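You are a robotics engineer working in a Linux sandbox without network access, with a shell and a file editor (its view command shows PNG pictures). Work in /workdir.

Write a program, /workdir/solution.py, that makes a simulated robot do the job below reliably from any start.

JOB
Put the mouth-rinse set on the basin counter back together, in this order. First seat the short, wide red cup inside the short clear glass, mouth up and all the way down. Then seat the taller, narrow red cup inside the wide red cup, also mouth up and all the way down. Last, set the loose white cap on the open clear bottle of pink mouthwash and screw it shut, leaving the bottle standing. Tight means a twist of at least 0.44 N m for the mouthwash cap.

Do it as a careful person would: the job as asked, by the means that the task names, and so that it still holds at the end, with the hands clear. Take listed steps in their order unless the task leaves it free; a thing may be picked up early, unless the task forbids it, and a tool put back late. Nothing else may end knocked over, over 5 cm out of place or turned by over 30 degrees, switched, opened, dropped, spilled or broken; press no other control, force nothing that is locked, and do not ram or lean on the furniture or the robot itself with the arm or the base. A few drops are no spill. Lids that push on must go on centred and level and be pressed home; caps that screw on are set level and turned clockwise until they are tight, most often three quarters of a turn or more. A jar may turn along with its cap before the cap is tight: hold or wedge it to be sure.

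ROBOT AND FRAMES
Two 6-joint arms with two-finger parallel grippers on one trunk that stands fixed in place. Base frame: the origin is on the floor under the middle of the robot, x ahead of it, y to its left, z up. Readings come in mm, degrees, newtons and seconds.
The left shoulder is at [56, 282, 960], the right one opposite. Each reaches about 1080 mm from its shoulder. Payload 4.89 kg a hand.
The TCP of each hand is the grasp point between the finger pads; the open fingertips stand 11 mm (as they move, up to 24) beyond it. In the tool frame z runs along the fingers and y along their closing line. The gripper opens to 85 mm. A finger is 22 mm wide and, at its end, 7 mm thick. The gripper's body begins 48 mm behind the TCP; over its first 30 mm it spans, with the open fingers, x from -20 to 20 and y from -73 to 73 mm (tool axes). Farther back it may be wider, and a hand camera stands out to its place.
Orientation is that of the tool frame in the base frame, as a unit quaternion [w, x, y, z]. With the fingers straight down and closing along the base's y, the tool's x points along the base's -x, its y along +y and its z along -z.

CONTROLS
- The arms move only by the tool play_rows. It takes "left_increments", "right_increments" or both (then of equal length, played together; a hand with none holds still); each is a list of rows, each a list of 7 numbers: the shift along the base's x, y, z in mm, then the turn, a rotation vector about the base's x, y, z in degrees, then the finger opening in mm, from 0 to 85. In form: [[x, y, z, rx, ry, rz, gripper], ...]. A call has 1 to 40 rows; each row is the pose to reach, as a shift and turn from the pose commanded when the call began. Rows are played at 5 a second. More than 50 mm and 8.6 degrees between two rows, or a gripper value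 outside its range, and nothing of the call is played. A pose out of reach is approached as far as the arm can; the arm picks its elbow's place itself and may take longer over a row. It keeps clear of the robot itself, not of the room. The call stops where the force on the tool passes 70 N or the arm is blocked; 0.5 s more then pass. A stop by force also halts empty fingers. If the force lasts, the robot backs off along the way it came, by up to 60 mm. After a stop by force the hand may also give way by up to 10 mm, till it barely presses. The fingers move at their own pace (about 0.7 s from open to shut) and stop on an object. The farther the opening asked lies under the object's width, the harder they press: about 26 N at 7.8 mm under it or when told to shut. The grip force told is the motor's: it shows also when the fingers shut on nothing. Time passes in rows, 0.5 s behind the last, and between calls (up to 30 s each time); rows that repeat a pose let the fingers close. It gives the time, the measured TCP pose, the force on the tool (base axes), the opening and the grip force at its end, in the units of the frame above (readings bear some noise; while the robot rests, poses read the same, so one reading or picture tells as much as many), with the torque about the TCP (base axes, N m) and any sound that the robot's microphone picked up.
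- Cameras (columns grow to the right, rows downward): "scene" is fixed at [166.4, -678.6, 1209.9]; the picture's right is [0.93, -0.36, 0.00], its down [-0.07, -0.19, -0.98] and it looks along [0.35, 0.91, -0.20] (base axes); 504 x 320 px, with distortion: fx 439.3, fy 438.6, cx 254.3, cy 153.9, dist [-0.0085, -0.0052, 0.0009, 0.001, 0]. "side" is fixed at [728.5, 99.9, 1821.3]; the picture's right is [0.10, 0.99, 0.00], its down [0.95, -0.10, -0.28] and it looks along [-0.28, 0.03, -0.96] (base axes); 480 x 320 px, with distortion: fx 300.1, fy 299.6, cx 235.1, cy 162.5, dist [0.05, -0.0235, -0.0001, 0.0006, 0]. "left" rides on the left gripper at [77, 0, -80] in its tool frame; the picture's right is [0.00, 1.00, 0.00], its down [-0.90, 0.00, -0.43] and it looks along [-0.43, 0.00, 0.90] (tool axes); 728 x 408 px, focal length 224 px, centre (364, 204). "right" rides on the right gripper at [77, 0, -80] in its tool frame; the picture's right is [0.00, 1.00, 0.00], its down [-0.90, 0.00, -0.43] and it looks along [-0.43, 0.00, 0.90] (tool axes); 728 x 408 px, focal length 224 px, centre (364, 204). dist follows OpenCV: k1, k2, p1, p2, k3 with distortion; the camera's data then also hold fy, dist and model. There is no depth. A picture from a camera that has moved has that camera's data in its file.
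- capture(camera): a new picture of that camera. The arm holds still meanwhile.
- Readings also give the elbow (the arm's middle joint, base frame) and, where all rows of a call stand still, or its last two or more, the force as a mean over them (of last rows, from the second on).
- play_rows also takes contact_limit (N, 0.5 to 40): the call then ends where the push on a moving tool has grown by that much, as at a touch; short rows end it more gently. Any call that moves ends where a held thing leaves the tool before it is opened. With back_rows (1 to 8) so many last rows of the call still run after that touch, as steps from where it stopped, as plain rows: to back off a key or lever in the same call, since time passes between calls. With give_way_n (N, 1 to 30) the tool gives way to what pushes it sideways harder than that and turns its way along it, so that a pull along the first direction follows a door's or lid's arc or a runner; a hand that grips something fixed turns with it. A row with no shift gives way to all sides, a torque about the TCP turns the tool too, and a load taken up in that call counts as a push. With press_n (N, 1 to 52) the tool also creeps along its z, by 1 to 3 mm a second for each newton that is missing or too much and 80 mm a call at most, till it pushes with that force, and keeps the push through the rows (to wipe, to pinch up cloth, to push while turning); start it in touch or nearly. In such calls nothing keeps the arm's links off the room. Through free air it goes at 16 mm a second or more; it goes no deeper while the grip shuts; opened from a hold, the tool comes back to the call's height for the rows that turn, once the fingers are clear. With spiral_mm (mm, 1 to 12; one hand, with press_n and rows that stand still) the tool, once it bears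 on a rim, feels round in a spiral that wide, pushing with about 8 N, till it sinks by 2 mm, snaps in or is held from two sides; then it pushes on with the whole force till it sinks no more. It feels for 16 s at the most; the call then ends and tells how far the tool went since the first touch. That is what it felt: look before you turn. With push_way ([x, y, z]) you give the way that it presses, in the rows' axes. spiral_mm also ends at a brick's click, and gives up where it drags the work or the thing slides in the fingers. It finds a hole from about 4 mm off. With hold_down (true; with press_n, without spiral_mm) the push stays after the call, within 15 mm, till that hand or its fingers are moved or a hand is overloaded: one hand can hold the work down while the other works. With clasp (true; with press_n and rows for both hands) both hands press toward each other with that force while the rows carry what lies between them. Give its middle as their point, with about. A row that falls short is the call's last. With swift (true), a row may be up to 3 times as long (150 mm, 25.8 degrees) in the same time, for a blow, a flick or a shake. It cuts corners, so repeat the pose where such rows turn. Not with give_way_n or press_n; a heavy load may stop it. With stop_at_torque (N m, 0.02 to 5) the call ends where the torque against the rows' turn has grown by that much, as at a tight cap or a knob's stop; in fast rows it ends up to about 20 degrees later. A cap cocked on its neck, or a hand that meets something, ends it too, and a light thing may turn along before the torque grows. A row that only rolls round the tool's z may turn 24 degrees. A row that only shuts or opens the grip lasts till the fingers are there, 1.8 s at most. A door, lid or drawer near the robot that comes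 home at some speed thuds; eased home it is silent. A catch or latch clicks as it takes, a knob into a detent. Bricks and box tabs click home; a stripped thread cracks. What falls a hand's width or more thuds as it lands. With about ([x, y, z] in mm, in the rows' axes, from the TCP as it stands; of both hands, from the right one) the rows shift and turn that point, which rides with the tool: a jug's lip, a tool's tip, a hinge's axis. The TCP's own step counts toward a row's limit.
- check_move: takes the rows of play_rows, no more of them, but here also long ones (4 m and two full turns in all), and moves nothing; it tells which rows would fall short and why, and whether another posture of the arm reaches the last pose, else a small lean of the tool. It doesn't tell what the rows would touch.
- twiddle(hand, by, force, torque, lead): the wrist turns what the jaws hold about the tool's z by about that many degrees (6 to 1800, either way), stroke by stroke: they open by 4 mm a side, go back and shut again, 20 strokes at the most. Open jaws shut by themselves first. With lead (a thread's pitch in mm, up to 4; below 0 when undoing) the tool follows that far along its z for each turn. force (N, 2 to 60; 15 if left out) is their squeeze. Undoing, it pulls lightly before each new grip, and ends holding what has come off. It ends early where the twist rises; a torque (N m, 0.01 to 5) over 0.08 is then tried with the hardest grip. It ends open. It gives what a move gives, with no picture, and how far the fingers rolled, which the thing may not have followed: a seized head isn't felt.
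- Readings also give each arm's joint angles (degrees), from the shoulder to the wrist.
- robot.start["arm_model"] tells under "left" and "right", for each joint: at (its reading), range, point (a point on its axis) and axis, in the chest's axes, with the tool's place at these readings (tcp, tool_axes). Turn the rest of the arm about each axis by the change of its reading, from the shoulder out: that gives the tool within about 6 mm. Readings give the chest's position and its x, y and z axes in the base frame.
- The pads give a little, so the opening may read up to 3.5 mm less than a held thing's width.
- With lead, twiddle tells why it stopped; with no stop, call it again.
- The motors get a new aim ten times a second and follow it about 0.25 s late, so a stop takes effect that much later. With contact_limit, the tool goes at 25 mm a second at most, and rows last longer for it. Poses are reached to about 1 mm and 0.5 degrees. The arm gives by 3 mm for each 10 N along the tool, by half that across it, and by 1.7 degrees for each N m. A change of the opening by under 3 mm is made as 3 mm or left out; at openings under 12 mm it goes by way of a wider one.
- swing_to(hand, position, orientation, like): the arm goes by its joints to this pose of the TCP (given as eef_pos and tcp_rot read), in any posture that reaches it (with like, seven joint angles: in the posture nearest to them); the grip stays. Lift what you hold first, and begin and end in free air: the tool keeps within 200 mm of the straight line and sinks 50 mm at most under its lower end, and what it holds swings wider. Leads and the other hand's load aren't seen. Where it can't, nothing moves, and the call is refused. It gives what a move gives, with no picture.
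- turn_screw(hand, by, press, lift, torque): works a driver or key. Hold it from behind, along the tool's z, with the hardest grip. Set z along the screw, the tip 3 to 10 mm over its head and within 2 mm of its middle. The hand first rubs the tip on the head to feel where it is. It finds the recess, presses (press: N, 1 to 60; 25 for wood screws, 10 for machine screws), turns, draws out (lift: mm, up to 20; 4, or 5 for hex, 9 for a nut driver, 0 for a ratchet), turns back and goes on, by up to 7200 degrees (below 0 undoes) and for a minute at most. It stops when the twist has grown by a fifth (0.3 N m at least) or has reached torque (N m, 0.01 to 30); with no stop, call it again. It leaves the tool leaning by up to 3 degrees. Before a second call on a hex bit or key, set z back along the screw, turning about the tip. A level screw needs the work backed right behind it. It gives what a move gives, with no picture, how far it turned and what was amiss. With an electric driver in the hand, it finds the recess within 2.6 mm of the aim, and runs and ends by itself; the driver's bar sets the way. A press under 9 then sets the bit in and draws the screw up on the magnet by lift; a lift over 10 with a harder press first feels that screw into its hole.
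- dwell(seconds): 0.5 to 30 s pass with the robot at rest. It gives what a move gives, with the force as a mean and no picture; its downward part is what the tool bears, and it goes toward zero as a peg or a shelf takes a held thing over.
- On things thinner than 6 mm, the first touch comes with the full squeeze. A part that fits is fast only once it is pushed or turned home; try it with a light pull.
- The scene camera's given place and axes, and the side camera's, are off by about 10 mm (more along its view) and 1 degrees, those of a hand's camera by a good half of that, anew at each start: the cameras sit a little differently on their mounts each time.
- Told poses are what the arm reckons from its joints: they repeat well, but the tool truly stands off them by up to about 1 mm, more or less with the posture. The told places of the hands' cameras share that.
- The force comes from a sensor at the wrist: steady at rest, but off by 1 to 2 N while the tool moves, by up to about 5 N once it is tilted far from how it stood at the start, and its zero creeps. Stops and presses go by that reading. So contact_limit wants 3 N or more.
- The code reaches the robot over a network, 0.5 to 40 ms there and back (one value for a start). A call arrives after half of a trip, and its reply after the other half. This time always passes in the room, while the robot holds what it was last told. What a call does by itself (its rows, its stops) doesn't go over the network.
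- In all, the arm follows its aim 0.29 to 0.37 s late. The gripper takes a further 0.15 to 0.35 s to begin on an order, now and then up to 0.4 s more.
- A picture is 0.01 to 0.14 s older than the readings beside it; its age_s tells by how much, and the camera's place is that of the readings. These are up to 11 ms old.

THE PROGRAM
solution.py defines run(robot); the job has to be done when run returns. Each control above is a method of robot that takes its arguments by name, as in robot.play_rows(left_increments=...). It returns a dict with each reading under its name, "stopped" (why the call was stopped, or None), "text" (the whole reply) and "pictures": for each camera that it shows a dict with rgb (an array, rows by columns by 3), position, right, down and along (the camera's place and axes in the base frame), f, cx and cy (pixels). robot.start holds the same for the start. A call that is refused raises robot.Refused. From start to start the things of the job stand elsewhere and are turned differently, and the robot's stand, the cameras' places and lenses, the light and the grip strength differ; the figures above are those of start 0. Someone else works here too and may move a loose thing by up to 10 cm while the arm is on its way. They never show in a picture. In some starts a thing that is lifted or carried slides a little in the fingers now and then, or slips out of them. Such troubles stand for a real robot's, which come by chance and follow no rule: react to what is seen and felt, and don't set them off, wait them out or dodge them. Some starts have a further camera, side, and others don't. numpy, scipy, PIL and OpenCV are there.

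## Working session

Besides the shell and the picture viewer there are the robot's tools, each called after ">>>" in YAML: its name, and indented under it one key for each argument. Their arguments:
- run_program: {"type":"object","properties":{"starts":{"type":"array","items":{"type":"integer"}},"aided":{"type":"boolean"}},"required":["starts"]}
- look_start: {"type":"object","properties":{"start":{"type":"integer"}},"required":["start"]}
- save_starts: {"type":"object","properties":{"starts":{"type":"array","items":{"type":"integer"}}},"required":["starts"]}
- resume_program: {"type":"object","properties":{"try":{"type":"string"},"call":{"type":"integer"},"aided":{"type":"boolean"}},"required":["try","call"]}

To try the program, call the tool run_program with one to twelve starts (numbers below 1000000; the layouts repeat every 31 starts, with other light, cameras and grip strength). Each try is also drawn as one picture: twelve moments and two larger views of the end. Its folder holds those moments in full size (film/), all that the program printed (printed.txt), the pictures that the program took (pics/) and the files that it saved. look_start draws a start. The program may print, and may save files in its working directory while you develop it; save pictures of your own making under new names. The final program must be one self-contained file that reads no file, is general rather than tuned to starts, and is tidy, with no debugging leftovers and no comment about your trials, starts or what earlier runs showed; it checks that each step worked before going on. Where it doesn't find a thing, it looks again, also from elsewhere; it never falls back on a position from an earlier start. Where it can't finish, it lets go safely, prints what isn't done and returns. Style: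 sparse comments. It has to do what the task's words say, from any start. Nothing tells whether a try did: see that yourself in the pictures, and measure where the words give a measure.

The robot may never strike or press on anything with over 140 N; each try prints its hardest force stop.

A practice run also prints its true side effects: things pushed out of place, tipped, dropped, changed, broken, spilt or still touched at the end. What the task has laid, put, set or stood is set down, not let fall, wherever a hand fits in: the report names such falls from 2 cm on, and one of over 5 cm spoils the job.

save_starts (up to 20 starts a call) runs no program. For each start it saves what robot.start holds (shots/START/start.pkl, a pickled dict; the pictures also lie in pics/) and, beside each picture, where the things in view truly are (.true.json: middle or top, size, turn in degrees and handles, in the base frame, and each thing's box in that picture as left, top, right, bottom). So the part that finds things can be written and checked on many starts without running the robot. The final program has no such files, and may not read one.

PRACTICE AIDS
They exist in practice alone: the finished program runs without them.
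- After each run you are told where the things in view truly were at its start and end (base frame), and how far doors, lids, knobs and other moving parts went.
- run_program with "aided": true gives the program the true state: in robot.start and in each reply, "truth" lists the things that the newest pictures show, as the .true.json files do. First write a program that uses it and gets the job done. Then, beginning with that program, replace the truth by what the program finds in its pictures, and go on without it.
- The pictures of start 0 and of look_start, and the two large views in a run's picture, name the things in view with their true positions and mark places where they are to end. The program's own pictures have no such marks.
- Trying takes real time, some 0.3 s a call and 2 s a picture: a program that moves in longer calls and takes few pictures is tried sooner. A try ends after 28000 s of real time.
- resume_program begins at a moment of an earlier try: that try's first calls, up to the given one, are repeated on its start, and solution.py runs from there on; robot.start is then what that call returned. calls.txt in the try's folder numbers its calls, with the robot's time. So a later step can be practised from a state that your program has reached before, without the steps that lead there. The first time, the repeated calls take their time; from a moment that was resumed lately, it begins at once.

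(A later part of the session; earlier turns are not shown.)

>>> run_program:
  starts: [93,95,96,97,99,102,104,107]
  aided: true

```text
start 93: the program ran to its end; ended at 330 s after 177 calls; force stops 0; side effects: none; picture: runs/038_start93/film.png
truly, at the start (base frame, mm): wide rinse cup middle [457.0, 0.0, 849.0], turned -113.0 degrees; cup glass top [669.0, 32.0, 829.0], turned -151.0 degrees; tall rinse cup middle [370.0, -20.0, 858.0], turned 135.0 degrees; rinse cup top [457.0, 0.0, 828.0], turned -113.0 degrees; mouthwash bottle middle [780.0, 21.0, 922.0], turned -90.0 degrees; mouthwash cap middle [400.0, 150.0, 844.0], turned -90.0 degrees; sprayer head middle [418.0, 670.0, 1083.0], turned -128.0 degrees; faucet lever middle [790.0, 325.0, 928.0], turned to -0.0 degrees (shut 0.0, open 28.0); bathroom cleaner trigger middle [434.0, 691.0, 1075.0], turned to -0.0 degrees (shut 0.0, open 20.0); face wash pump middle [833.0, 119.0, 1021.0], slid to -0.0 (shut 0.0, open 8.0); hand soap pump middle [706.0, 616.0, 1024.0], slid to -0.0 (shut 0.0, open 14.0); towel ring top [296.0, 691.0, 1147.0], turned -90.0 degrees; face wash pump collar middle [837.0, 119.0, 989.0], turned -18.0 degrees; faucet temperature swivel middle [807.0, 325.0, 899.0], turned to -0.0 degrees (shut -45.0, open 45.0)
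truly, at the end (base frame, mm): wide rinse cup middle [669.0, 32.0, 854.0], turned -111.0 degrees; cup glass top [669.0, 32.0, 829.0], turned -151.0 degrees; tall rinse cup middle [669.0, 31.0, 867.0], turned 134.0 degrees; rinse cup top [669.0, 32.0, 833.0], turned -111.0 degrees; mouthwash bottle middle [779.0, 23.0, 922.0], turned -90.0 degrees; towel ring top [296.0, 691.0, 1147.0], turned -90.0 degrees; sprayer head middle [418.0, 670.0, 1083.0], turned -128.0 degrees; ribbed fingertip towel middle [299.0, 691.0, 1071.0], its own corners [[227.0, 695.0, 980.0], [368.0, 690.0, 986.0], [367.0, 703.0, 985.0], [225.0, 700.0, 984.0]], 12% lying open; bathroom cleaner trigger middle [434.0, 691.0, 1075.0], turned to -0.0 degrees (shut 0.0, open 20.0); mouthwash cap middle [782.0, 21.0, 1024.0], turned -61.0 degrees; short glass middle [669.0, 32.0, 857.0], turned -151.0 degrees; foam soap pump middle [823.0, -165.0, 980.0], slid to -0.0 (shut 0.0, open 7.0); foam soap pump collar middle [826.0, -162.0, 949.0], turned -90.0 degrees
truly, parts that move: faucet lever turns from 0 (shut) to 28 (open) degrees: -0 at the start, -0 to -0 on the way, -0 at the end; bathroom cleaner trigger turns from 0 (shut) to 20 (open) degrees: -0 at the start, -0 to -0 on the way, -0 at the end; face wash pump slides from 0 (shut) to 8 (open) mm: -0 at the start, -0 to -0 on the way, -0 at the end; hand soap pump slides from 0 (shut) to 14 (open) mm: -0 at the start, -0 to -0 on the way, -0 at the end; faucet temperature swivel turns from -45 (shut) to 45 (open) degrees: -0 at the start, -0 to -0 on the way, -0 at the end; foam soap pump slides from 0 (shut) to 7 (open) mm: -0 at the start, -0 to -0 on the way, -0 at the end; paper holder arm turns from 0 (shut) to 90 (open) degrees: 0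 at the start, 0 to 0 on the way, 0 at the end; drain lift rod slides from 0 (shut) to 22 (open) mm: -0 at the start, -0 to -0 on the way, -0 at the end
Stopped, since the cap does not get tight. Not done: shut the bottle, check the cups.

start 95: the program ran to its end; ended at 315 s after 188 calls; force stops 0; side effects: none; picture: runs/038_start95/film.png
truly, at the start (base frame, mm): wide rinse cup middle [455.0, -69.0, 849.0], turned -73.0 degrees; cup glass top [775.0, -25.0, 829.0], turned 125.0 degrees; tall rinse cup middle [628.0, -46.0, 858.0], turned -72.0 degrees; rinse cup top [455.0, -69.0, 828.0], turned -73.0 degrees; mouthwash bottle middle [830.0, -162.0, 922.0], turned -90.0 degrees; mouthwash cap middle [450.0, 50.0, 844.0], turned -90.0 degrees
truly, at the end (base frame, mm): wide rinse cup middle [776.0, -25.0, 854.0], turned -45.0 degrees; cup glass top [775.0, -25.0, 829.0], turned 125.0 degrees; tall rinse cup middle [775.0, -25.0, 867.0], turned -42.0 degrees; rinse cup top [776.0, -25.0, 833.0], turned -45.0 degrees; mouthwash bottle middle [832.0, -161.0, 922.0], turned -91.0 degrees; towel ring top [346.0, 591.0, 1147.0], turned -90.0 degrees; ribbed fingertip towel middle [349.0, 591.0, 1071.0], its own corners [[277.0, 595.0, 980.0], [418.0, 590.0, 986.0], [417.0, 603.0, 985.0], [275.0, 600.0, 984.0]], 12% lying open; sprayer head middle [468.0, 570.0, 1083.0], turned -128.0 degrees; bathroom cleaner trigger middle [484.0, 591.0, 1075.0], turned to -0.0 degrees (shut 0.0, open 20.0); mouthwash cap middle [832.0, -161.0, 1028.0], turned 25.0 degrees; short glass middle [775.0, -25.0, 857.0], turned 125.0 degrees
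truly, parts that move: bathroom cleaner trigger turns from 0 (shut) to 20 (open) degrees: -0 at the start, -0 to -0 on the way, -0 at the end; face wash pump slides from 0 (shut) to 8 (open) mm: -0 at the start, -0 to -0 on the way, -0 at the end; faucet lever turns from 0 (shut) to 28 (open) degrees: -0 at the start, -0 to -0 on the way, -0 at the end; faucet temperature swivel turns from -45 (shut) to 45 (open) degrees: -0 at the start, -0 to -0 on the way, -0 at the end; foam soap pump slides from 0 (shut) to 7 (open) mm: -0 at the start, -0 to -0 on the way, -0 at the end; drain lift rod slides from 0 (shut) to 22 (open) mm: -0 at the start, -0 to -0 on the way, -0 at the end; hand soap pump slides from 0 (shut) to 14 (open) mm: -0 at the start, -0 to -0 on the way, -0 at the end; flush lever turns from 0 (shut) to 30 (open) degrees: -0 at the start, -0 to -0 on the way, -0 at the end
The cap is shut with 0.63 N m.

start 96: the program ran to its end; ended at 337 s after 206 calls; force stops 0; side effects: none; picture: runs/038_start96/film.png
truly, at the start (base frame, mm): wide rinse cup middle [374.0, 29.0, 849.0], turned 91.0 degrees; cup glass top [473.0, 73.0, 829.0], turned 108.0 degrees; tall rinse cup middle [441.0, -25.0, 858.0], turned 92.0 degrees; rinse cup top [374.0, 29.0, 828.0], turned 91.0 degrees; mouthwash bottle middle [748.0, -20.0, 922.0], turned -90.0 degrees; foam soap pump middle [791.0, -206.0, 980.0], slid to -0.0 (shut 0.0, open 7.0); foam soap pump collar middle [794.0, -203.0, 949.0], turned -90.0 degrees; face wash pump middle [833.0, 119.0, 1021.0], slid to -0.0 (shut 0.0, open 8.0); mouthwash cap middle [400.0, 150.0, 844.0], turned -90.0 degrees; short glass middle [473.0, 73.0, 857.0], turned 108.0 degrees; face wash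 pump collar middle [837.0, 119.0, 989.0], turned -18.0 degrees; faucet lever middle [790.0, 325.0, 928.0], turned to -0.0 degrees (shut 0.0, open 28.0); foam soap dispenser middle [794.0, -203.0, 883.0], turned -90.0 degrees; faucet temperature swivel middle [807.0, 325.0, 899.0], turned to -0.0 degrees (shut -45.0, open 45.0)
truly, at the end (base frame, mm): wide rinse cup middle [472.0, 75.0, 854.0], turned 91.0 degrees; cup glass top [473.0, 73.0, 829.0], turned 108.0 degrees; tall rinse cup middle [473.0, 72.0, 867.0], turned 91.0 degrees; rinse cup top [472.0, 75.0, 833.0], turned 91.0 degrees; mouthwash bottle middle [747.0, -16.0, 922.0], turned -89.0 degrees; towel ring top [296.0, 691.0, 1147.0], turned -90.0 degrees; mouthwash cap middle [747.0, -16.0, 1028.0], turned 36.0 degrees; sprayer head middle [418.0, 670.0, 1083.0], turned -128.0 degrees; short glass middle [473.0, 73.0, 857.0], turned 108.0 degrees; ribbed fingertip towel middle [299.0, 691.0, 1071.0], its own corners [[227.0, 695.0, 980.0], [368.0, 690.0, 986.0], [367.0, 703.0, 985.0], [225.0, 700.0, 984.0]], 12% lying open; foam soap pump middle [791.0, -206.0, 980.0], slid to -0.0 (shut 0.0, open 7.0); bathroom cleaner trigger middle [434.0, 691.0, 1075.0], turned to -0.0 degrees (shut 0.0, open 20.0); foam soap pump collar middle [794.0, -203.0, 949.0], turned -90.0 degrees; foam soap dispenser middle [794.0, -203.0, 883.0], turned -90.0 degrees
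truly, parts that move: foam soap pump slides from 0 (shut) to 7 (open) mm: -0 at the start, -0 to -0 on the way, -0 at the end; face wash pump slides from 0 (shut) to 8 (open) mm: -0 at the start, -0 to -0 on the way, -0 at the end; faucet lever turns from 0 (shut) to 28 (open) degrees: -0 at the start, -0 to -0 on the way, -0 at the end; faucet temperature swivel turns from -45 (shut) to 45 (open) degrees: -0 at the start, -0 to -0 on the way, -0 at the end; bathroom cleaner trigger turns from 0 (shut) to 20 (open) degrees: -0 at the start, -0 to -0 on the way, -0 at the end; paper holder arm turns from 0 (shut) to 90 (open) degrees: 0 at the start, 0 to 0 on the way, 0 at the end; drain lift rod slides from 0 (shut) to 22 (open) mm: -0 at the start, -0 to -0 on the way, -0 at the end; lotion pump slides from 0 (shut) to 8 (open) mm: -0 at the start, -0 to -0 on the way, -0 at the end
Looking again, since the wide cup is not in the hand.
The cap is shut with 0.64 N m.

start 97: the program ran to its end; ended at 389 s after 231 calls; force stops 0; side effects: none; picture: runs/038_start97/film.png
truly, at the start (base frame, mm): wide rinse cup middle [442.0, -38.0, 849.0], turned -144.0 degrees; cup glass top [596.0, -64.0, 829.0], turned 29.0 degrees; tall rinse cup middle [355.0, -52.0, 858.0], turned 117.0 degrees; rinse cup top [442.0, -38.0, 828.0], turned -144.0 degrees; mouthwash bottle middle [780.0, -28.0, 922.0], turned -90.0 degrees; mouthwash cap middle [400.0, 100.0, 844.0], turned -90.0 degrees; faucet lever middle [790.0, 275.0, 928.0], turned to -0.0 degrees (shut 0.0, open 28.0); foam soap pump middle [823.0, -214.0, 980.0], slid to -0.0 (shut 0.0, open 7.0); face wash pump middle [833.0, 69.0, 1021.0], slid to -0.0 (shut 0.0, open 8.0);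 sprayer head middle [418.0, 620.0, 1083.0], turned -128.0 degrees; short glass middle [596.0, -64.0, 857.0], turned 29.0 degrees; face wash pump collar middle [837.0, 69.0, 989.0], turned -18.0 degrees; foam soap pump collar middle [826.0, -211.0, 949.0], turned -90.0 degrees; faucet temperature swivel middle [807.0, 275.0, 899.0], turned to -0.0 degrees (shut -45.0, open 45.0); hand soap pump middle [706.0, 566.0, 1024.0], slid to -0.0 (shut 0.0, open 14.0); bathroom cleaner trigger middle [434.0, 641.0, 1075.0], turned to -0.0 degrees (shut 0.0, open 20.0)
truly, at the end (base frame, mm): wide rinse cup middle [594.0, -64.0, 854.0], turned -143.0 degrees; cup glass top [596.0, -64.0, 829.0], turned 29.0 degrees; tall rinse cup middle [595.0, -64.0, 867.0], turned 121.0 degrees; rinse cup top [594.0, -64.0, 833.0], turned -143.0 degrees; mouthwash bottle middle [785.0, -28.0, 922.0], turned -92.0 degrees; towel ring top [296.0, 641.0, 1147.0], turned -90.0 degrees; sprayer head middle [418.0, 620.0, 1083.0], turned -128.0 degrees; short glass middle [596.0, -64.0, 857.0], turned 29.0 degrees; ribbed fingertip towel middle [299.0, 641.0, 1071.0], its own corners [[227.0, 645.0, 980.0], [368.0, 640.0, 986.0], [367.0, 653.0, 985.0], [225.0, 650.0, 984.0]], 12% lying open; bathroom cleaner trigger middle [434.0, 641.0, 1075.0], turned to -0.0 degrees (shut 0.0, open 20.0); mouthwash cap middle [785.0, -28.0, 1028.0], turned 68.0 degrees; foam soap pump middle [823.0, -214.0, 980.0], slid to -0.0 (shut 0.0, open 7.0); foam soap pump collar middle [826.0, -211.0, 949.0], turned -90.0 degrees
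truly, parts that move: faucet lever turns from 0 (shut) to 28 (open) degrees: -0 at the start, -0 to -0 on the way, -0 at the end; foam soap pump slides from 0 (shut) to 7 (open) mm: -0 at the start, -0 to -0 on the way, -0 at the end; face wash pump slides from 0 (shut) to 8 (open) mm: -0 at the start, -0 to -0 on the way, -0 at the end; faucet temperature swivel turns from -45 (shut) to 45 (open) degrees: -0 at the start, -0 to -0 on the way, -0 at the end; hand soap pump slides from 0 (shut) to 14 (open) mm: -0 at the start, -0 to -0 on the way, -0 at the end; bathroom cleaner trigger turns from 0 (shut) to 20 (open) degrees: -0 at the start, -0 to -0 on the way, -0 at the end; paper holder arm turns from 0 (shut) to 90 (open) degrees: 0 at the start, 0 to 0 on the way, 0 at the end; drain lift rod slides from 0 (shut) to 22 (open) mm: -0 at the start, -0 to -0 on the way, -0 at the end
Looking again, since the cap has slid too far in the fingers.
The cap is shut with 0.59 N m.

start 99: the program ran to its end; ended at 445 s after 270 calls; force stops 0; side effects: mouthwash/cap tipped; picture: runs/038_start99/film.png
truly, at the start (base frame, mm): wide rinse cup middle [460.0, 45.0, 849.0], turned -46.0 degrees; cup glass top [644.0, -4.0, 829.0], turned 138.0 degrees; tall rinse cup middle [712.0, 91.0, 858.0], turned -85.0 degrees; rinse cup top [460.0, 45.0, 828.0], turned -46.0 degrees; mouthwash bottle middle [780.0, 11.0, 922.0], turned -90.0 degrees; foam soap pump middle [823.0, -175.0, 980.0], slid to -0.0 (shut 0.0, open 7.0); foam soap pump collar middle [826.0, -172.0, 949.0], turned -90.0 degrees; short glass middle [644.0, -4.0, 857.0], turned 138.0 degrees; sprayer head middle [418.0, 670.0, 1083.0], turned -128.0 degrees; towel ring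 top [296.0, 691.0, 1147.0], turned -90.0 degrees; bathroom cleaner trigger middle [434.0, 691.0, 1075.0], turned to -0.0 degrees (shut 0.0, open 20.0); mouthwash cap middle [400.0, 150.0, 844.0], turned -90.0 degrees; foam soap dispenser middle [826.0, -172.0, 883.0], turned -90.0 degrees; face wash pump middle [833.0, 119.0, 1021.0], slid to -0.0 (shut 0.0, open 8.0)
truly, at the end (base frame, mm): wide rinse cup middle [643.0, -6.0, 854.0], turned -45.0 degrees; cup glass top [644.0, -4.0, 829.0], turned 138.0 degrees; tall rinse cup middle [644.0, -5.0, 867.0], turned -83.0 degrees; rinse cup top [643.0, -6.0, 833.0], turned -45.0 degrees; mouthwash bottle middle [779.0, 10.0, 922.0], turned -94.0 degrees; towel ring top [296.0, 691.0, 1147.0], turned -90.0 degrees; sprayer head middle [418.0, 670.0, 1083.0], turned -128.0 degrees; ribbed fingertip towel middle [299.0, 691.0, 1071.0], its own corners [[227.0, 695.0, 980.0], [368.0, 690.0, 986.0], [367.0, 703.0, 985.0], [225.0, 700.0, 984.0]], 12% lying open; short glass middle [644.0, -4.0, 857.0], turned 138.0 degrees; mouthwash cap middle [765.0, 11.0, 1022.0], turned -83.0 degrees; bathroom cleaner trigger middle [434.0, 691.0, 1075.0], turned to -0.0 degrees (shut 0.0, open 20.0); foam soap pump middle [823.0, -175.0, 980.0], slid to -0.0 (shut 0.0, open 7.0); foam soap pump collar middle [826.0, -172.0, 949.0], turned -90.0 degrees
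truly, parts that move: foam soap pump slides from 0 (shut) to 7 (open) mm: -0 at the start, -0 to -0 on the way, -0 at the end; bathroom cleaner trigger turns from 0 (shut) to 20 (open) degrees: -0 at the start, -0 to -0 on the way, -0 at the end; face wash pump slides from 0 (shut) to 8 (open) mm: -0 at the start, -0 to -0 on the way, -0 at the end; faucet lever turns from 0 (shut) to 28 (open) degrees: -0 at the start, -0 to -0 on the way, -0 at the end; faucet temperature swivel turns from -45 (shut) to 45 (open) degrees: -0 at the start, -0 to -0 on the way, -0 at the end; drain lift rod slides from 0 (shut) to 22 (open) mm: -0 at the start, -0 to -0 on the way, -0 at the end; flush lever turns from 0 (shut) to 30 (open) degrees: -0 at the start, -0 to -0 on the way, -0 at the end; hand soap pump slides from 0 (shut) to 14 (open) mm: -0 at the start, -0 to -0 on the way, -0 at the end
Looking again, since the tall cup is not where it was.
Looking again, since the cap does not sit right.
Stopped, since the cap is lost. Not done: shut the bottle, check the cups.

start 102: the program ran to its end; ended at 454 s after 278 calls; force stops 0; side effects: none; picture: runs/038_start102/film.png
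truly, at the start (base frame, mm): wide rinse cup middle [415.0, -10.0, 849.0], turned -56.0 degrees; cup glass top [694.0, -13.0, 829.0], turned 36.0 degrees; tall rinse cup middle [550.0, -25.0, 858.0], turned 5.0 degrees; rinse cup top [415.0, -10.0, 828.0], turned -56.0 degrees; mouthwash bottle middle [780.0, -30.0, 922.0], turned -90.0 degrees; foam soap pump middle [823.0, -216.0, 980.0], slid to -0.0 (shut 0.0, open 7.0); foam soap pump collar middle [826.0, -213.0, 949.0], turned -90.0 degrees; mouthwash cap middle [400.0, 100.0, 844.0], turned -90.0 degrees; face wash pump middle [833.0, 69.0, 1021.0], slid to -0.0 (shut 0.0, open 8.0); faucet lever middle [790.0, 275.0, 928.0], turned to -0.0 degrees (shut 0.0, open 28.0); face wash pump collar middle [837.0, 69.0, 989.0], turned -18.0 degrees; faucet temperature swivel middle [807.0, 275.0, 899.0], turned to -0.0 degrees (shut -45.0, open 45.0); short glass middle [694.0, -13.0, 857.0], turned 36.0 degrees; foam soap dispenser middle [826.0, -213.0, 883.0], turned -90.0 degrees; face wash bottle middle [837.0, 69.0, 905.0], turned -18.0 degrees; hand soap pump middle [706.0, 566.0, 1024.0], slid to -0.0 (shut 0.0, open 14.0)
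truly, at the end (base frame, mm): wide rinse cup middle [694.0, -12.0, 854.0], turned -12.0 degrees; cup glass top [694.0, -13.0, 829.0], turned 36.0 degrees; tall rinse cup middle [694.0, -12.0, 867.0], turned 50.0 degrees; rinse cup top [694.0, -12.0, 833.0], turned -12.0 degrees; mouthwash bottle middle [779.0, -32.0, 922.0], turned -92.0 degrees; towel ring top [296.0, 641.0, 1147.0], turned -90.0 degrees; sprayer head middle [418.0, 620.0, 1083.0], turned -128.0 degrees; ribbed fingertip towel middle [299.0, 641.0, 1071.0], its own corners [[227.0, 645.0, 980.0], [368.0, 640.0, 986.0], [367.0, 653.0, 985.0], [225.0, 650.0, 984.0]], 12% lying open; bathroom cleaner trigger middle [434.0, 641.0, 1075.0], turned to -0.0 degrees (shut 0.0, open 20.0); mouthwash cap middle [779.0, -32.0, 1028.0], turned 74.0 degrees; short glass middle [694.0, -13.0, 857.0], turned 36.0 degrees; foam soap pump middle [823.0, -216.0, 980.0], slid to -0.0 (shut 0.0, open 7.0); foam soap pump collar middle [826.0, -213.0, 949.0], turned -90.0 degrees
truly, parts that move: foam soap pump slides from 0 (shut) to 7 (open) mm: -0 at the start, -0 to -0 on the way, -0 at the end; face wash pump slides from 0 (shut) to 8 (open) mm: -0 at the start, -0 to -0 on the way, -0 at the end; faucet lever turns from 0 (shut) to 28 (open) degrees: -0 at the start, -0 to -0 on the way, -0 at the end; faucet temperature swivel turns from -45 (shut) to 45 (open) degrees: -0 at the start, -0 to -0 on the way, -0 at the end; hand soap pump slides from 0 (shut) to 14 (open) mm: -0 at the start, -0 to -0 on the way, -0 at the end; bathroom cleaner trigger turns from 0 (shut) to 20 (open) degrees: -0 at the start, -0 to -0 on the way, -0 at the end; paper holder arm turns from 0 (shut) to 90 (open) degrees: 0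 at the start, 0 to 0 on the way, 0 at the end; drain lift rod slides from 0 (shut) to 22 (open) mm: -0 at the start, -0 to -0 on the way, -0 at the end
Looking again, since the wide cup is not where it was.
Looking again, since the cap has slid too far in the fingers.
The cap is shut with 0.61 N m.

start 104: the program ran to its end; ended at 439 s after 285 calls; force stops 0; side effects: mouthwash/cap tipped; mouthwash/cap on the floor; picture: runs/038_start104/film.png
truly, at the start (base frame, mm): wide rinse cup middle [306.0, 26.0, 849.0], turned 9.0 degrees; cup glass top [647.0, -65.0, 829.0], turned -31.0 degrees; tall rinse cup middle [496.0, -38.0, 858.0], turned 151.0 degrees; rinse cup top [306.0, 26.0, 828.0], turned 9.0 degrees; mouthwash bottle middle [730.0, -110.0, 922.0], turned -90.0 degrees; foam soap pump middle [773.0, -296.0, 980.0], slid to -0.0 (shut 0.0, open 7.0); foam soap pump collar middle [776.0, -293.0, 949.0], turned -90.0 degrees; face wash pump middle [783.0, 69.0, 1021.0], slid to -0.0 (shut 0.0, open 8.0); mouthwash cap middle [350.0, 100.0, 844.0], turned -90.0 degrees; face wash pump collar middle [787.0, 69.0, 989.0], turned -18.0 degrees; short glass middle [647.0, -65.0, 857.0], turned -31.0 degrees; faucet lever middle [740.0, 275.0, 928.0], turned to -0.0 degrees (shut 0.0, open 28.0); foam soap dispenser middle [776.0, -293.0, 883.0], turned -90.0 degrees
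truly, at the end (base frame, mm): wide rinse cup middle [647.0, -66.0, 854.0], turned 24.0 degrees; cup glass top [647.0, -65.0, 829.0], turned -31.0 degrees; tall rinse cup middle [645.0, -66.0, 867.0], turned 165.0 degrees; rinse cup top [647.0, -66.0, 833.0], turned 24.0 degrees; mouthwash bottle middle [726.0, -105.0, 922.0], turned -87.0 degrees; towel ring top [246.0, 641.0, 1147.0], turned -90.0 degrees; sprayer head middle [368.0, 620.0, 1083.0], turned -128.0 degrees; ribbed fingertip towel middle [249.0, 641.0, 1071.0], its own corners [[177.0, 645.0, 980.0], [318.0, 640.0, 986.0], [317.0, 653.0, 985.0], [175.0, 650.0, 984.0]], 12% lying open; bathroom cleaner trigger middle [384.0, 641.0, 1075.0], turned to -0.0 degrees (shut 0.0, open 20.0); short glass middle [647.0, -65.0, 857.0], turned -31.0 degrees; foam soap pump middle [773.0, -296.0, 980.0], slid to -0.0 (shut 0.0, open 7.0); foam soap pump collar middle [776.0, -293.0, 949.0], turned -90.0 degrees; face wash pump middle [783.0, 69.0, 1021.0], slid to -0.0 (shut 0.0, open 8.0); face wash pump collar middle [787.0, 69.0, 989.0], turned -18.0 degrees; foam soap dispenser middle [776.0, -293.0, 883.0], turned -90.0 degrees
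truly, parts that move: foam soap pump slides from 0 (shut) to 7 (open) mm: -0 at the start, -0 to -0 on the way, -0 at the end; face wash pump slides from 0 (shut) to 8 (open) mm: -0 at the start, -0 to -0 on the way, -0 at the end; faucet lever turns from 0 (shut) to 28 (open) degrees: -0 at the start, -0 to -0 on the way, -0 at the end; bathroom cleaner trigger turns from 0 (shut) to 20 (open) degrees: -0 at the start, -0 to -0 on the way, -0 at the end; faucet temperature swivel turns from -45 (shut) to 45 (open) degrees: -0 at the start, -0 to -0 on the way, -0 at the end; paper holder arm turns from 0 (shut) to 90 (open) degrees: 0 at the start, 0 to 0 on the way, 0 at the end; flush lever turns from 0 (shut) to 30 (open) degrees: -0 at the start, -0 to -0 on the way, -0 at the end; drain lift rod slides from 0 (shut) to 22 (open) mm: -0 at the start, -0 to -0 on the way, -0 at the end
Looking again, since the tall cup is not where it was.
Looking again, since the cap does not sit right.
Stopped, since the cap is lost. Not done: shut the bottle, check the cups.

start 107: the program ran to its end; ended at 396 s after 251 calls; force stops 0; side effects: none; picture: runs/038_start107/film.png
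truly, at the start (base frame, mm): wide rinse cup middle [408.0, -39.0, 849.0], turned 74.0 degrees; cup glass top [636.0, -58.0, 829.0], turned 179.0 degrees; tall rinse cup middle [756.0, -55.0, 858.0], turned -4.0 degrees; rinse cup top [408.0, -39.0, 828.0], turned 74.0 degrees; mouthwash bottle middle [830.0, -27.0, 922.0], turned -90.0 degrees; mouthwash cap middle [450.0, 100.0, 844.0], turned -90.0 degrees; short glass middle [636.0, -58.0, 857.0], turned 179.0 degrees; foam soap pump middle [873.0, -213.0, 980.0], slid to -0.0 (shut 0.0, open 7.0)
truly, at the end (base frame, mm): wide rinse cup middle [635.0, -57.0, 854.0], turned 75.0 degrees; cup glass top [636.0, -58.0, 829.0], turned 179.0 degrees; tall rinse cup middle [635.0, -57.0, 867.0], turned 41.0 degrees; rinse cup top [635.0, -57.0, 833.0], turned 75.0 degrees; mouthwash bottle middle [838.0, -30.0, 922.0], turned -89.0 degrees; towel ring top [346.0, 641.0, 1147.0], turned -90.0 degrees; ribbed fingertip towel middle [349.0, 641.0, 1071.0], its own corners [[277.0, 645.0, 980.0], [418.0, 640.0, 986.0], [417.0, 653.0, 985.0], [275.0, 650.0, 984.0]], 12% lying open; sprayer head middle [468.0, 620.0, 1083.0], turned -128.0 degrees; short glass middle [636.0, -58.0, 857.0], turned 179.0 degrees; bathroom cleaner trigger middle [484.0, 641.0, 1075.0], turned to -0.0 degrees (shut 0.0, open 20.0); mouthwash cap middle [838.0, -30.0, 1028.0], turned 70.0 degrees
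truly, parts that move: foam soap pump slides from 0 (shut) to 7 (open) mm: -0 at the start, -0 to -0 on the way, -0 at the end; bathroom cleaner trigger turns from 0 (shut) to 20 (open) degrees: -0 at the start, -0 to -0 on the way, -0 at the end; face wash pump slides from 0 (shut) to 8 (open) mm: -0 at the start, -0 to -0 on the way, -0 at the end; faucet lever turns from 0 (shut) to 28 (open) degrees: -0 at the start, -0 to -0 on the way, -0 at the end; faucet temperature swivel turns from -45 (shut) to 45 (open) degrees: -0 at the start, -0 to -0 on the way, -0 at the end; drain lift rod slides from 0 (shut) to 22 (open) mm: -0 at the start, -0 to -0 on the way, -0 at the end; paper holder arm turns from 0 (shut) to 90 (open) degrees: 0 at the start, 0 to 0 on the way, 0 at the end; hand soap pump slides from 0 (shut) to 14 (open) mm: -0 at the start, -0 to -0 on the way, -0 at the end
Looking again, since the cap does not go onto the neck.
The cap is shut with 0.61 N m.
```

```bash
cd /workdir && for s in 93 99 104; do echo == $s; sed -n '/measure_bottle/,$p' runs/038_start$s/dev.txt | cut -c1-215 | sed 's/row [0-9]* (right hand): the force on the tool changed by as much as/TOUCH/' | head -34; done
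```

```text
== 93
116s [75] #27  measure_bottle  bottle [780.1  20.6 921.3] t0 s0.61 err [ 0.1 -0.4 -0.7] t0
122s [79] #28   in_place True cap [399.6 149.5 843.9] t0 s0.85 err [-0.4 -0.5 -0.1] t0
123s [81] #29   in_place True cap [399.3 149.6 843.9] t0 s0.86 err [-0.7 -0.4 -0.1] t0
   [83] r [398.8, 149.1, 850.7] F [0.1, 0.0, 0.1] Tz 0.01 op 66.8 85.3 
127s [83] #29  reach_for  cap [399.3 149.6 843.9] t0 s0.86 err [-0.7 -0.4 -0.1] t0 | yaw 15 lean 0
  SEE [-1.5 -0.3  7.2] 0.83 gain 0.07
   [93] r [779.6, 19.7, 1036.9] F [-0.2, 0.3, 0.4] Tz 0.0 op 41.1 85.3 TOUCH [781.0, 21.0, 1031.0] 1 -63.0 [780.0, 22.0, 923.0] 1 -90.0
   [95] r [779.4, 20.1, 1026.9] F [-0.3, 0.3, 0.2] Tz 0.0 op 54.1 85.3  [779.0, 23.0, 1031.0] 0 -63.0 [779.0, 23.0, 922.0] 0 -90.0
  DEEPENED by 10
  SEE [-2.3 -0.4 -2.6] 0.89 gain 0.53
154s [100] #31  follow_load  [-1.4 -0.1 -3. ] t0 err [-1.  -0.3 -0.6] t1
  SEE [-1.9 -0.4 -2.9] 0.79 gain -0.00
156s [102] #32  follow_load  [-1.4 -0.1 -3. ] t0 err [-1.  -0.1 -0.7] t1
   [104] r [778.9, 19.2, 1037.0] F [-0.1, -0.7, 1.7] Tz 0.01 op 41.1 85.3 TOUCH  [781.0, 21.0, 1041.0] 1 -63.0 [778.0, 23.0, 922.0] 0 -90.0
  SEE [-2.1 -0.2 -3.1] 0.78 gain 0.02
162s [107] #33  follow_load  [-1.4 -0.1 -3. ] t0 err [-1.1 -0.1 -1. ] t1
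   [109] r [779.2, 20.0, 1026.7] F [-0.5, -0.1, 0.1] Tz 0.0 op 41.1 85.3 TOUCH [781.0, 22.0, 1031.0] 1 -63.0 [778.0, 23.0, 923.0] 0 -90.0
170s [111] #33 set_cap  cap [399.3 149.6 843.9] t0 s0.86 err [-381.7  127.6 -180.1] t0
178s [117] #36 capped True cap [ 781.1   21.7 1022.6] t1 s0.55 err [ 0.1 -0.3 -1.4] t0
   [124] l [787.5, 21.2, 948.8] F [2.7, -0.5, -4.1] Tz 0.05 op 69.9 85.3  [781.0, 22.0, 1024.0] 0 -62.0 [778.0, 23.0, 922.0] 0 -90.0
195s [125] #36 hold_bottle  
200s [129] #38  capped True cap [ 781.5   20.9 1023.1] t1 s0.51 err [-0.5 -0.1 -0.9] t0
   [130] r [769.9, 16.4, 1082.3] F [-0.1, 0.0, 0.4] Tz -0.02 op 60.1 76.7  [782.0, 21.0, 1024.0] 0 -62.0 [778.0, 22.0, 923.0] 0 -90.0
   [131] r [782.2, 21.3, 1066.4] F [-0.4, -0.1, 0.1] Tz 0.0 op 60.1 76.7  [782.0, 21.0, 1024.0] 0 -62.0 [778.0, 23.0, 923.0] 0 -90.0
   [132] r [781.1, 20.4, 1038.3] F [-0.2, 0.3, 0.2] Tz 0.0 op 60.1 76.7  [782.0, 21.0, 1024.0] 0 -62.0 [778.0, 23.0, 923.0] 0 -90.0
   [133] r [781.1, 20.4, 1038.3] F [-0.2, 0.4, 0.3] Tz -0.01 op 40.8 76.7  [782.0, 21.0, 1024.0] 0 -62.0 [778.0, 23.0, 923.0] 0 -90.0
   [134] r [780.9, 20.8, 1038.3] F [0.5, -0.4, 4.5] Tz 0.02 op 40.8 76.7  [781.0, 21.0, 1024.0] 1 -152.0 [778.0, 23.0, 922.0] 0 -90.0
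   [135] r [780.6, 20.9, 1038.4] F [0.1, -0.2, -0.1] Tz 0.01 op 55.9 76.7  [781.0, 21.0, 1024.0] 0 -152.0 [778.0, 22.0, 923.0] 0 -90.0
   [136] r [781.9, 20.5, 1035.2] F [-0.3, -0.3, 0.2] Tz -0.02 op 55.9 76.7  [781.0, 21.0, 1024.0] 0 -152.0 [778.0, 22.0, 923.0] 0 -90.0
   [137] r [781.9, 20.6, 1035.2] F [-0.2, -0.3, 0.2] Tz -0.01 op 42.1 76.7  [782.0, 21.0, 1025.0] 1 -152.0 [778.0, 22.0, 923.0] 0 -90.0
   [138] r [781.4, 21.1, 1035.3] F [-1.0, -0.6, 5.1] Tz 0.03 op 42.1 76.7  [781.0, 22.0, 1024.0] 1 118.0 [778.0, 23.0, 923.0] 0 -90.0
   [139] r [781.3, 21.1, 1035.5] F [-0.1, 0.0, 0.2] Tz 0.01 op 55.9 76.7  [781.0, 22.0, 1024.0] 0 118.0 [778.0, 22.0, 923.0] 0 -90.0
   [140] r [782.6, 20.4, 1034.9] F [0.1, 0.0, 0.1] Tz -0.02 op 55.9 76.7  [781.0, 22.0, 1024.0] 0 118.0 [778.0, 22.0, 923.0] 0 -90.0
   [141] r [782.6, 20.4, 1035.0] F [0.1, -0.1, -0.3] Tz -0.01 op 40.8 76.7  [783.0, 21.0, 1024.0] 1 118.0 [778.0, 22.0, 923.0] 0 -90.0
== 99
161s [104] #39  measure_bottle  bottle [780.2  10.5 922.6] t0 s0.58 err [ 0.2 -0.5  0.6] t0
166s [108] #40   in_place True cap [400.1 149.5 843. ] t0 s0.83 err [ 0.1 -0.5 -1. ] t0
168s [110] #41   in_place True cap [400.7 149.5 843. ] t0 s0.84 err [ 0.7 -0.5 -1. ] t0
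   [112] r [401.0, 150.5, 849.7] F [-0.2, 0.0, 0.4] Tz 0.01 op 66.4 85.3 
172s [112] #41  reach_for  cap [400.7 149.5 843. ] t0 s0.84 err [ 0.7 -0.5 -1. ] t0 | yaw 15 lean 0
  SEE [ 1.5 -0.7  4.8] 0.80 gain 0.15
  SLID [117] [ 1.  -0.   5.5] [ 1.  -0.3  0.3] tilt 0
  SEE [ 2.  -1.  -0.9] 0.82 gain 0.52
181s [119] #43  follow_load  [ 1.  -0.2  1. ] t0 err [ 0.  -0.  -0.5] t0
   [124] r [780.2, 11.0, 1031.3] F [-1.2, -0.2, 1.9] Tz 0.01 op 40.8 85.3 TOUCH [780.0, 10.0, 1031.0] 0 -63.0 [779.0, 10.0, 923.0] 0 -90.0
   [126] r [780.4, 11.7, 1011.7] F [-0.3, 0.0, 0.6] Tz 0.02 op 54.3 85.3  [779.0, 10.0, 1031.0] 0 -63.0 [779.0, 10.0, 922.0] 0 -90.0
  DEEPENED by 20
  SEE [-4.2 -1.2 -6.2] 0.64 gain 0.36
202s [131] #44  follow_load  [-5.2 -0.5 -4.3] t9 err [  5.8   4.5 -12.4] t0
   [133] r [777.1, 8.2, 1022.1] F [-1.5, 0.1, 1.1] Tz -0.02 op 40.8 85.3 TOUCH [773.0, 5.0, 1039.0] 9 -63.0 [779.0, 10.0, 922.0] 0 -94.0
212s [135] #44 set_cap  cap [400.7 149.5 843. ] t0 s0.84 err [-364.3  138.5 -179. ] t42
220s [141] #47 capped False cap [400.7 149.5 843. ] t0 s0.84 err [-364.3  138.5 -179. ] t42
Looking again, since the cap does not sit right.
229s [148] #50 capped False cap [400.7 149.5 843. ] t0 s0.84 err [-364.3  138.5 -179. ] t42
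269s [176] #57  inspect False cap [400.7 149.5 843. ] t0 s0.84 err [-364.3  138.5 -179. ] t42
325s [207] #69  inspect False cap [400.7 149.5 843. ] t0 s0.84 err [-364.3  138.5 -179. ] t42
382s [239] #81  inspect False cap [400.7 149.5 843. ] t0 s0.84 err [-364.3  138.5 -179. ] t42
437s [269] #93  inspect False cap [400.7 149.5 843. ] t0 s0.84 err [-364.3  138.5 -179. ] t42
437s [269] #93 find ! cap [400.7 149.5 843. ] t0 s0.84 err [-364.3  138.5 -179. ] t42
Stopped, since the cap is lost. Not done: shut the bottle, check the cups.
437s [269] #93 withdraw  
== 104
173s [120] #41  measure_bottle  bottle [ 730.  -110.8  921.2] t0 s0.55 err [-0.  -0.8 -0.8] t0
178s [124] #42   in_place True cap [349.7  99.  843.3] t0 s0.88 err [-0.3 -1.  -0.7] t0
180s [126] #43   in_place True cap [349.6  98.9 843.3] t0 s0.88 err [-0.4 -1.1 -0.7] t0
   [128] r [349.3, 99.6, 850.1] F [0.5, -0.1, 1.4] Tz 0.01 op 66.9 85.1 
184s [128] #43  reach_for  cap [349.6  98.9 843.3] t0 s0.88 err [-0.4 -1.1 -0.7] t0 | yaw 15 lean 0
  SEE [-0.6 -0.7  7. ] 0.82 gain 0.05
  SEE [-0.9 -0.6  6.4] 0.82 gain 0.05
193s [135] #45  follow_load  [-0.2  0.   6.8] t0 err [-0.5 -0.7 -1.1] t1
  SEE [-0.9 -0.5  7.2] 0.71 gain 0.01
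195s [137] #46  follow_load  [-0.2  0.   6.8] t0 err [-0.8 -0.7 -0.9] t1
   [141] r [730.3, -110.5, 1036.7] F [0.2, 0.4, 1.6] Tz 0.0 op 41.3 85.1 TOUCH [731.0, -110.0, 1031.0] 1 -70.0 [730.0, -109.0, 923.0] 1 -90.0
   [143] r [730.4, -110.5, 1016.5] F [0.2, -0.9, 1.2] Tz 0.01 op 54.1 85.1  [729.0, -108.0, 1031.0] 0 -70.0 [729.0, -108.0, 922.0] 0 -90.0
  DEEPENED by 20
   [149] r [729.6, -110.5, 1042.6] F [0.2, -0.2, 1.4] Tz 0.0 op 40.8 85.1 TOUCH  [731.0, -109.0, 1057.0] 1 -70.0 [726.0, -105.0, 923.0] 0 -87.0
  SEE [-5.5  0.  -7.2] 0.69 gain 0.26
219s [152] #47  follow_load  [-5.   0.8 -7.4] t6 err [ 2.2  2.8 -7. ] t1
   [154] r [727.7, -114.2, 1042.7] F [-0.1, -0.5, -0.1] Tz 0.01 op 40.8 85.1 TOUCH  [728.0, -114.0, 1057.0] 6 -70.0 [726.0, -105.0, 922.0] 0 -87.0
  SEE [-5.4  0.2 -7.5] 0.71 gain 0.00
224s [157] #48  follow_load  [-5.   0.8 -7.4] t0 err [ 3.4  3.2 -6.5] t5
   [159] r [728.9, -114.1, 1042.8] F [0.5, -0.6, 2.0] Tz 0.0 op 40.8 85.1 TOUCH  [729.0, -114.0, 1057.0] 6 -70.0 [726.0, -105.0, 923.0] 0 -87.0
  SEE [-4.1  0.5 -8.2] 0.69 gain 0.03
229s [162] #49  follow_load  [-5.   0.8 -7.4] t0 err [ 3.4  3.  -5.8] t5
   [164] r [724.2, -113.9, 1026.0] F [0.2, -0.2, 1.4] Tz 0.02 op 40.8 85.1 TOUCH [724.0, -114.0, 1040.0] 6 -70.0 [726.0, -105.0, 923.0] 0 -87.0
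   [165] r [724.2, -113.9, 1026.0] F [0.5, -0.2, 0.1] Tz 0.01 op 61.6 85.1  heard: thud [724.0, -114.0, 1040.0] 6 -70.0 [726.0, -105.0, 922.0] 0 -87.0
237s [166] #49 set_cap  cap [349.6  98.9 843.3] t0 s0.88 err [-374.4  212.9 -196.7] t6
244s [172] #52 capped False cap [349.6  98.9 843.3] t0 s0.88 err [-374.4  212.9 -196.7] t6
Looking again, since the cap does not sit right.
253s [179] #55 capped False cap [349.6  98.9 843.3] t0 s0.88 err [-374.4  212.9 -196.7] t6
293s [208] #62  inspect False cap [349.6  98.9 843.3] t0 s0.88 err [-374.4  212.9 -196.7] t6
347s [239] #74  inspect False cap [349.6  98.9 843.3] t0 s0.88 err [-374.4  212.9 -196.7] t6
400s [267] #86  inspect False cap [349.6  98.9 843.3] t0 s0.88 err [-374.4  212.9 -196.7] t6
426s [284] #94 find ! cap [349.6  98.9 843.3] t0 s0.88 err [-374.4  212.9 -196.7] t6
Stopped, since the cap is lost. Not done: shut the bottle, check the cups.
426s [284] #94 withdraw  
```

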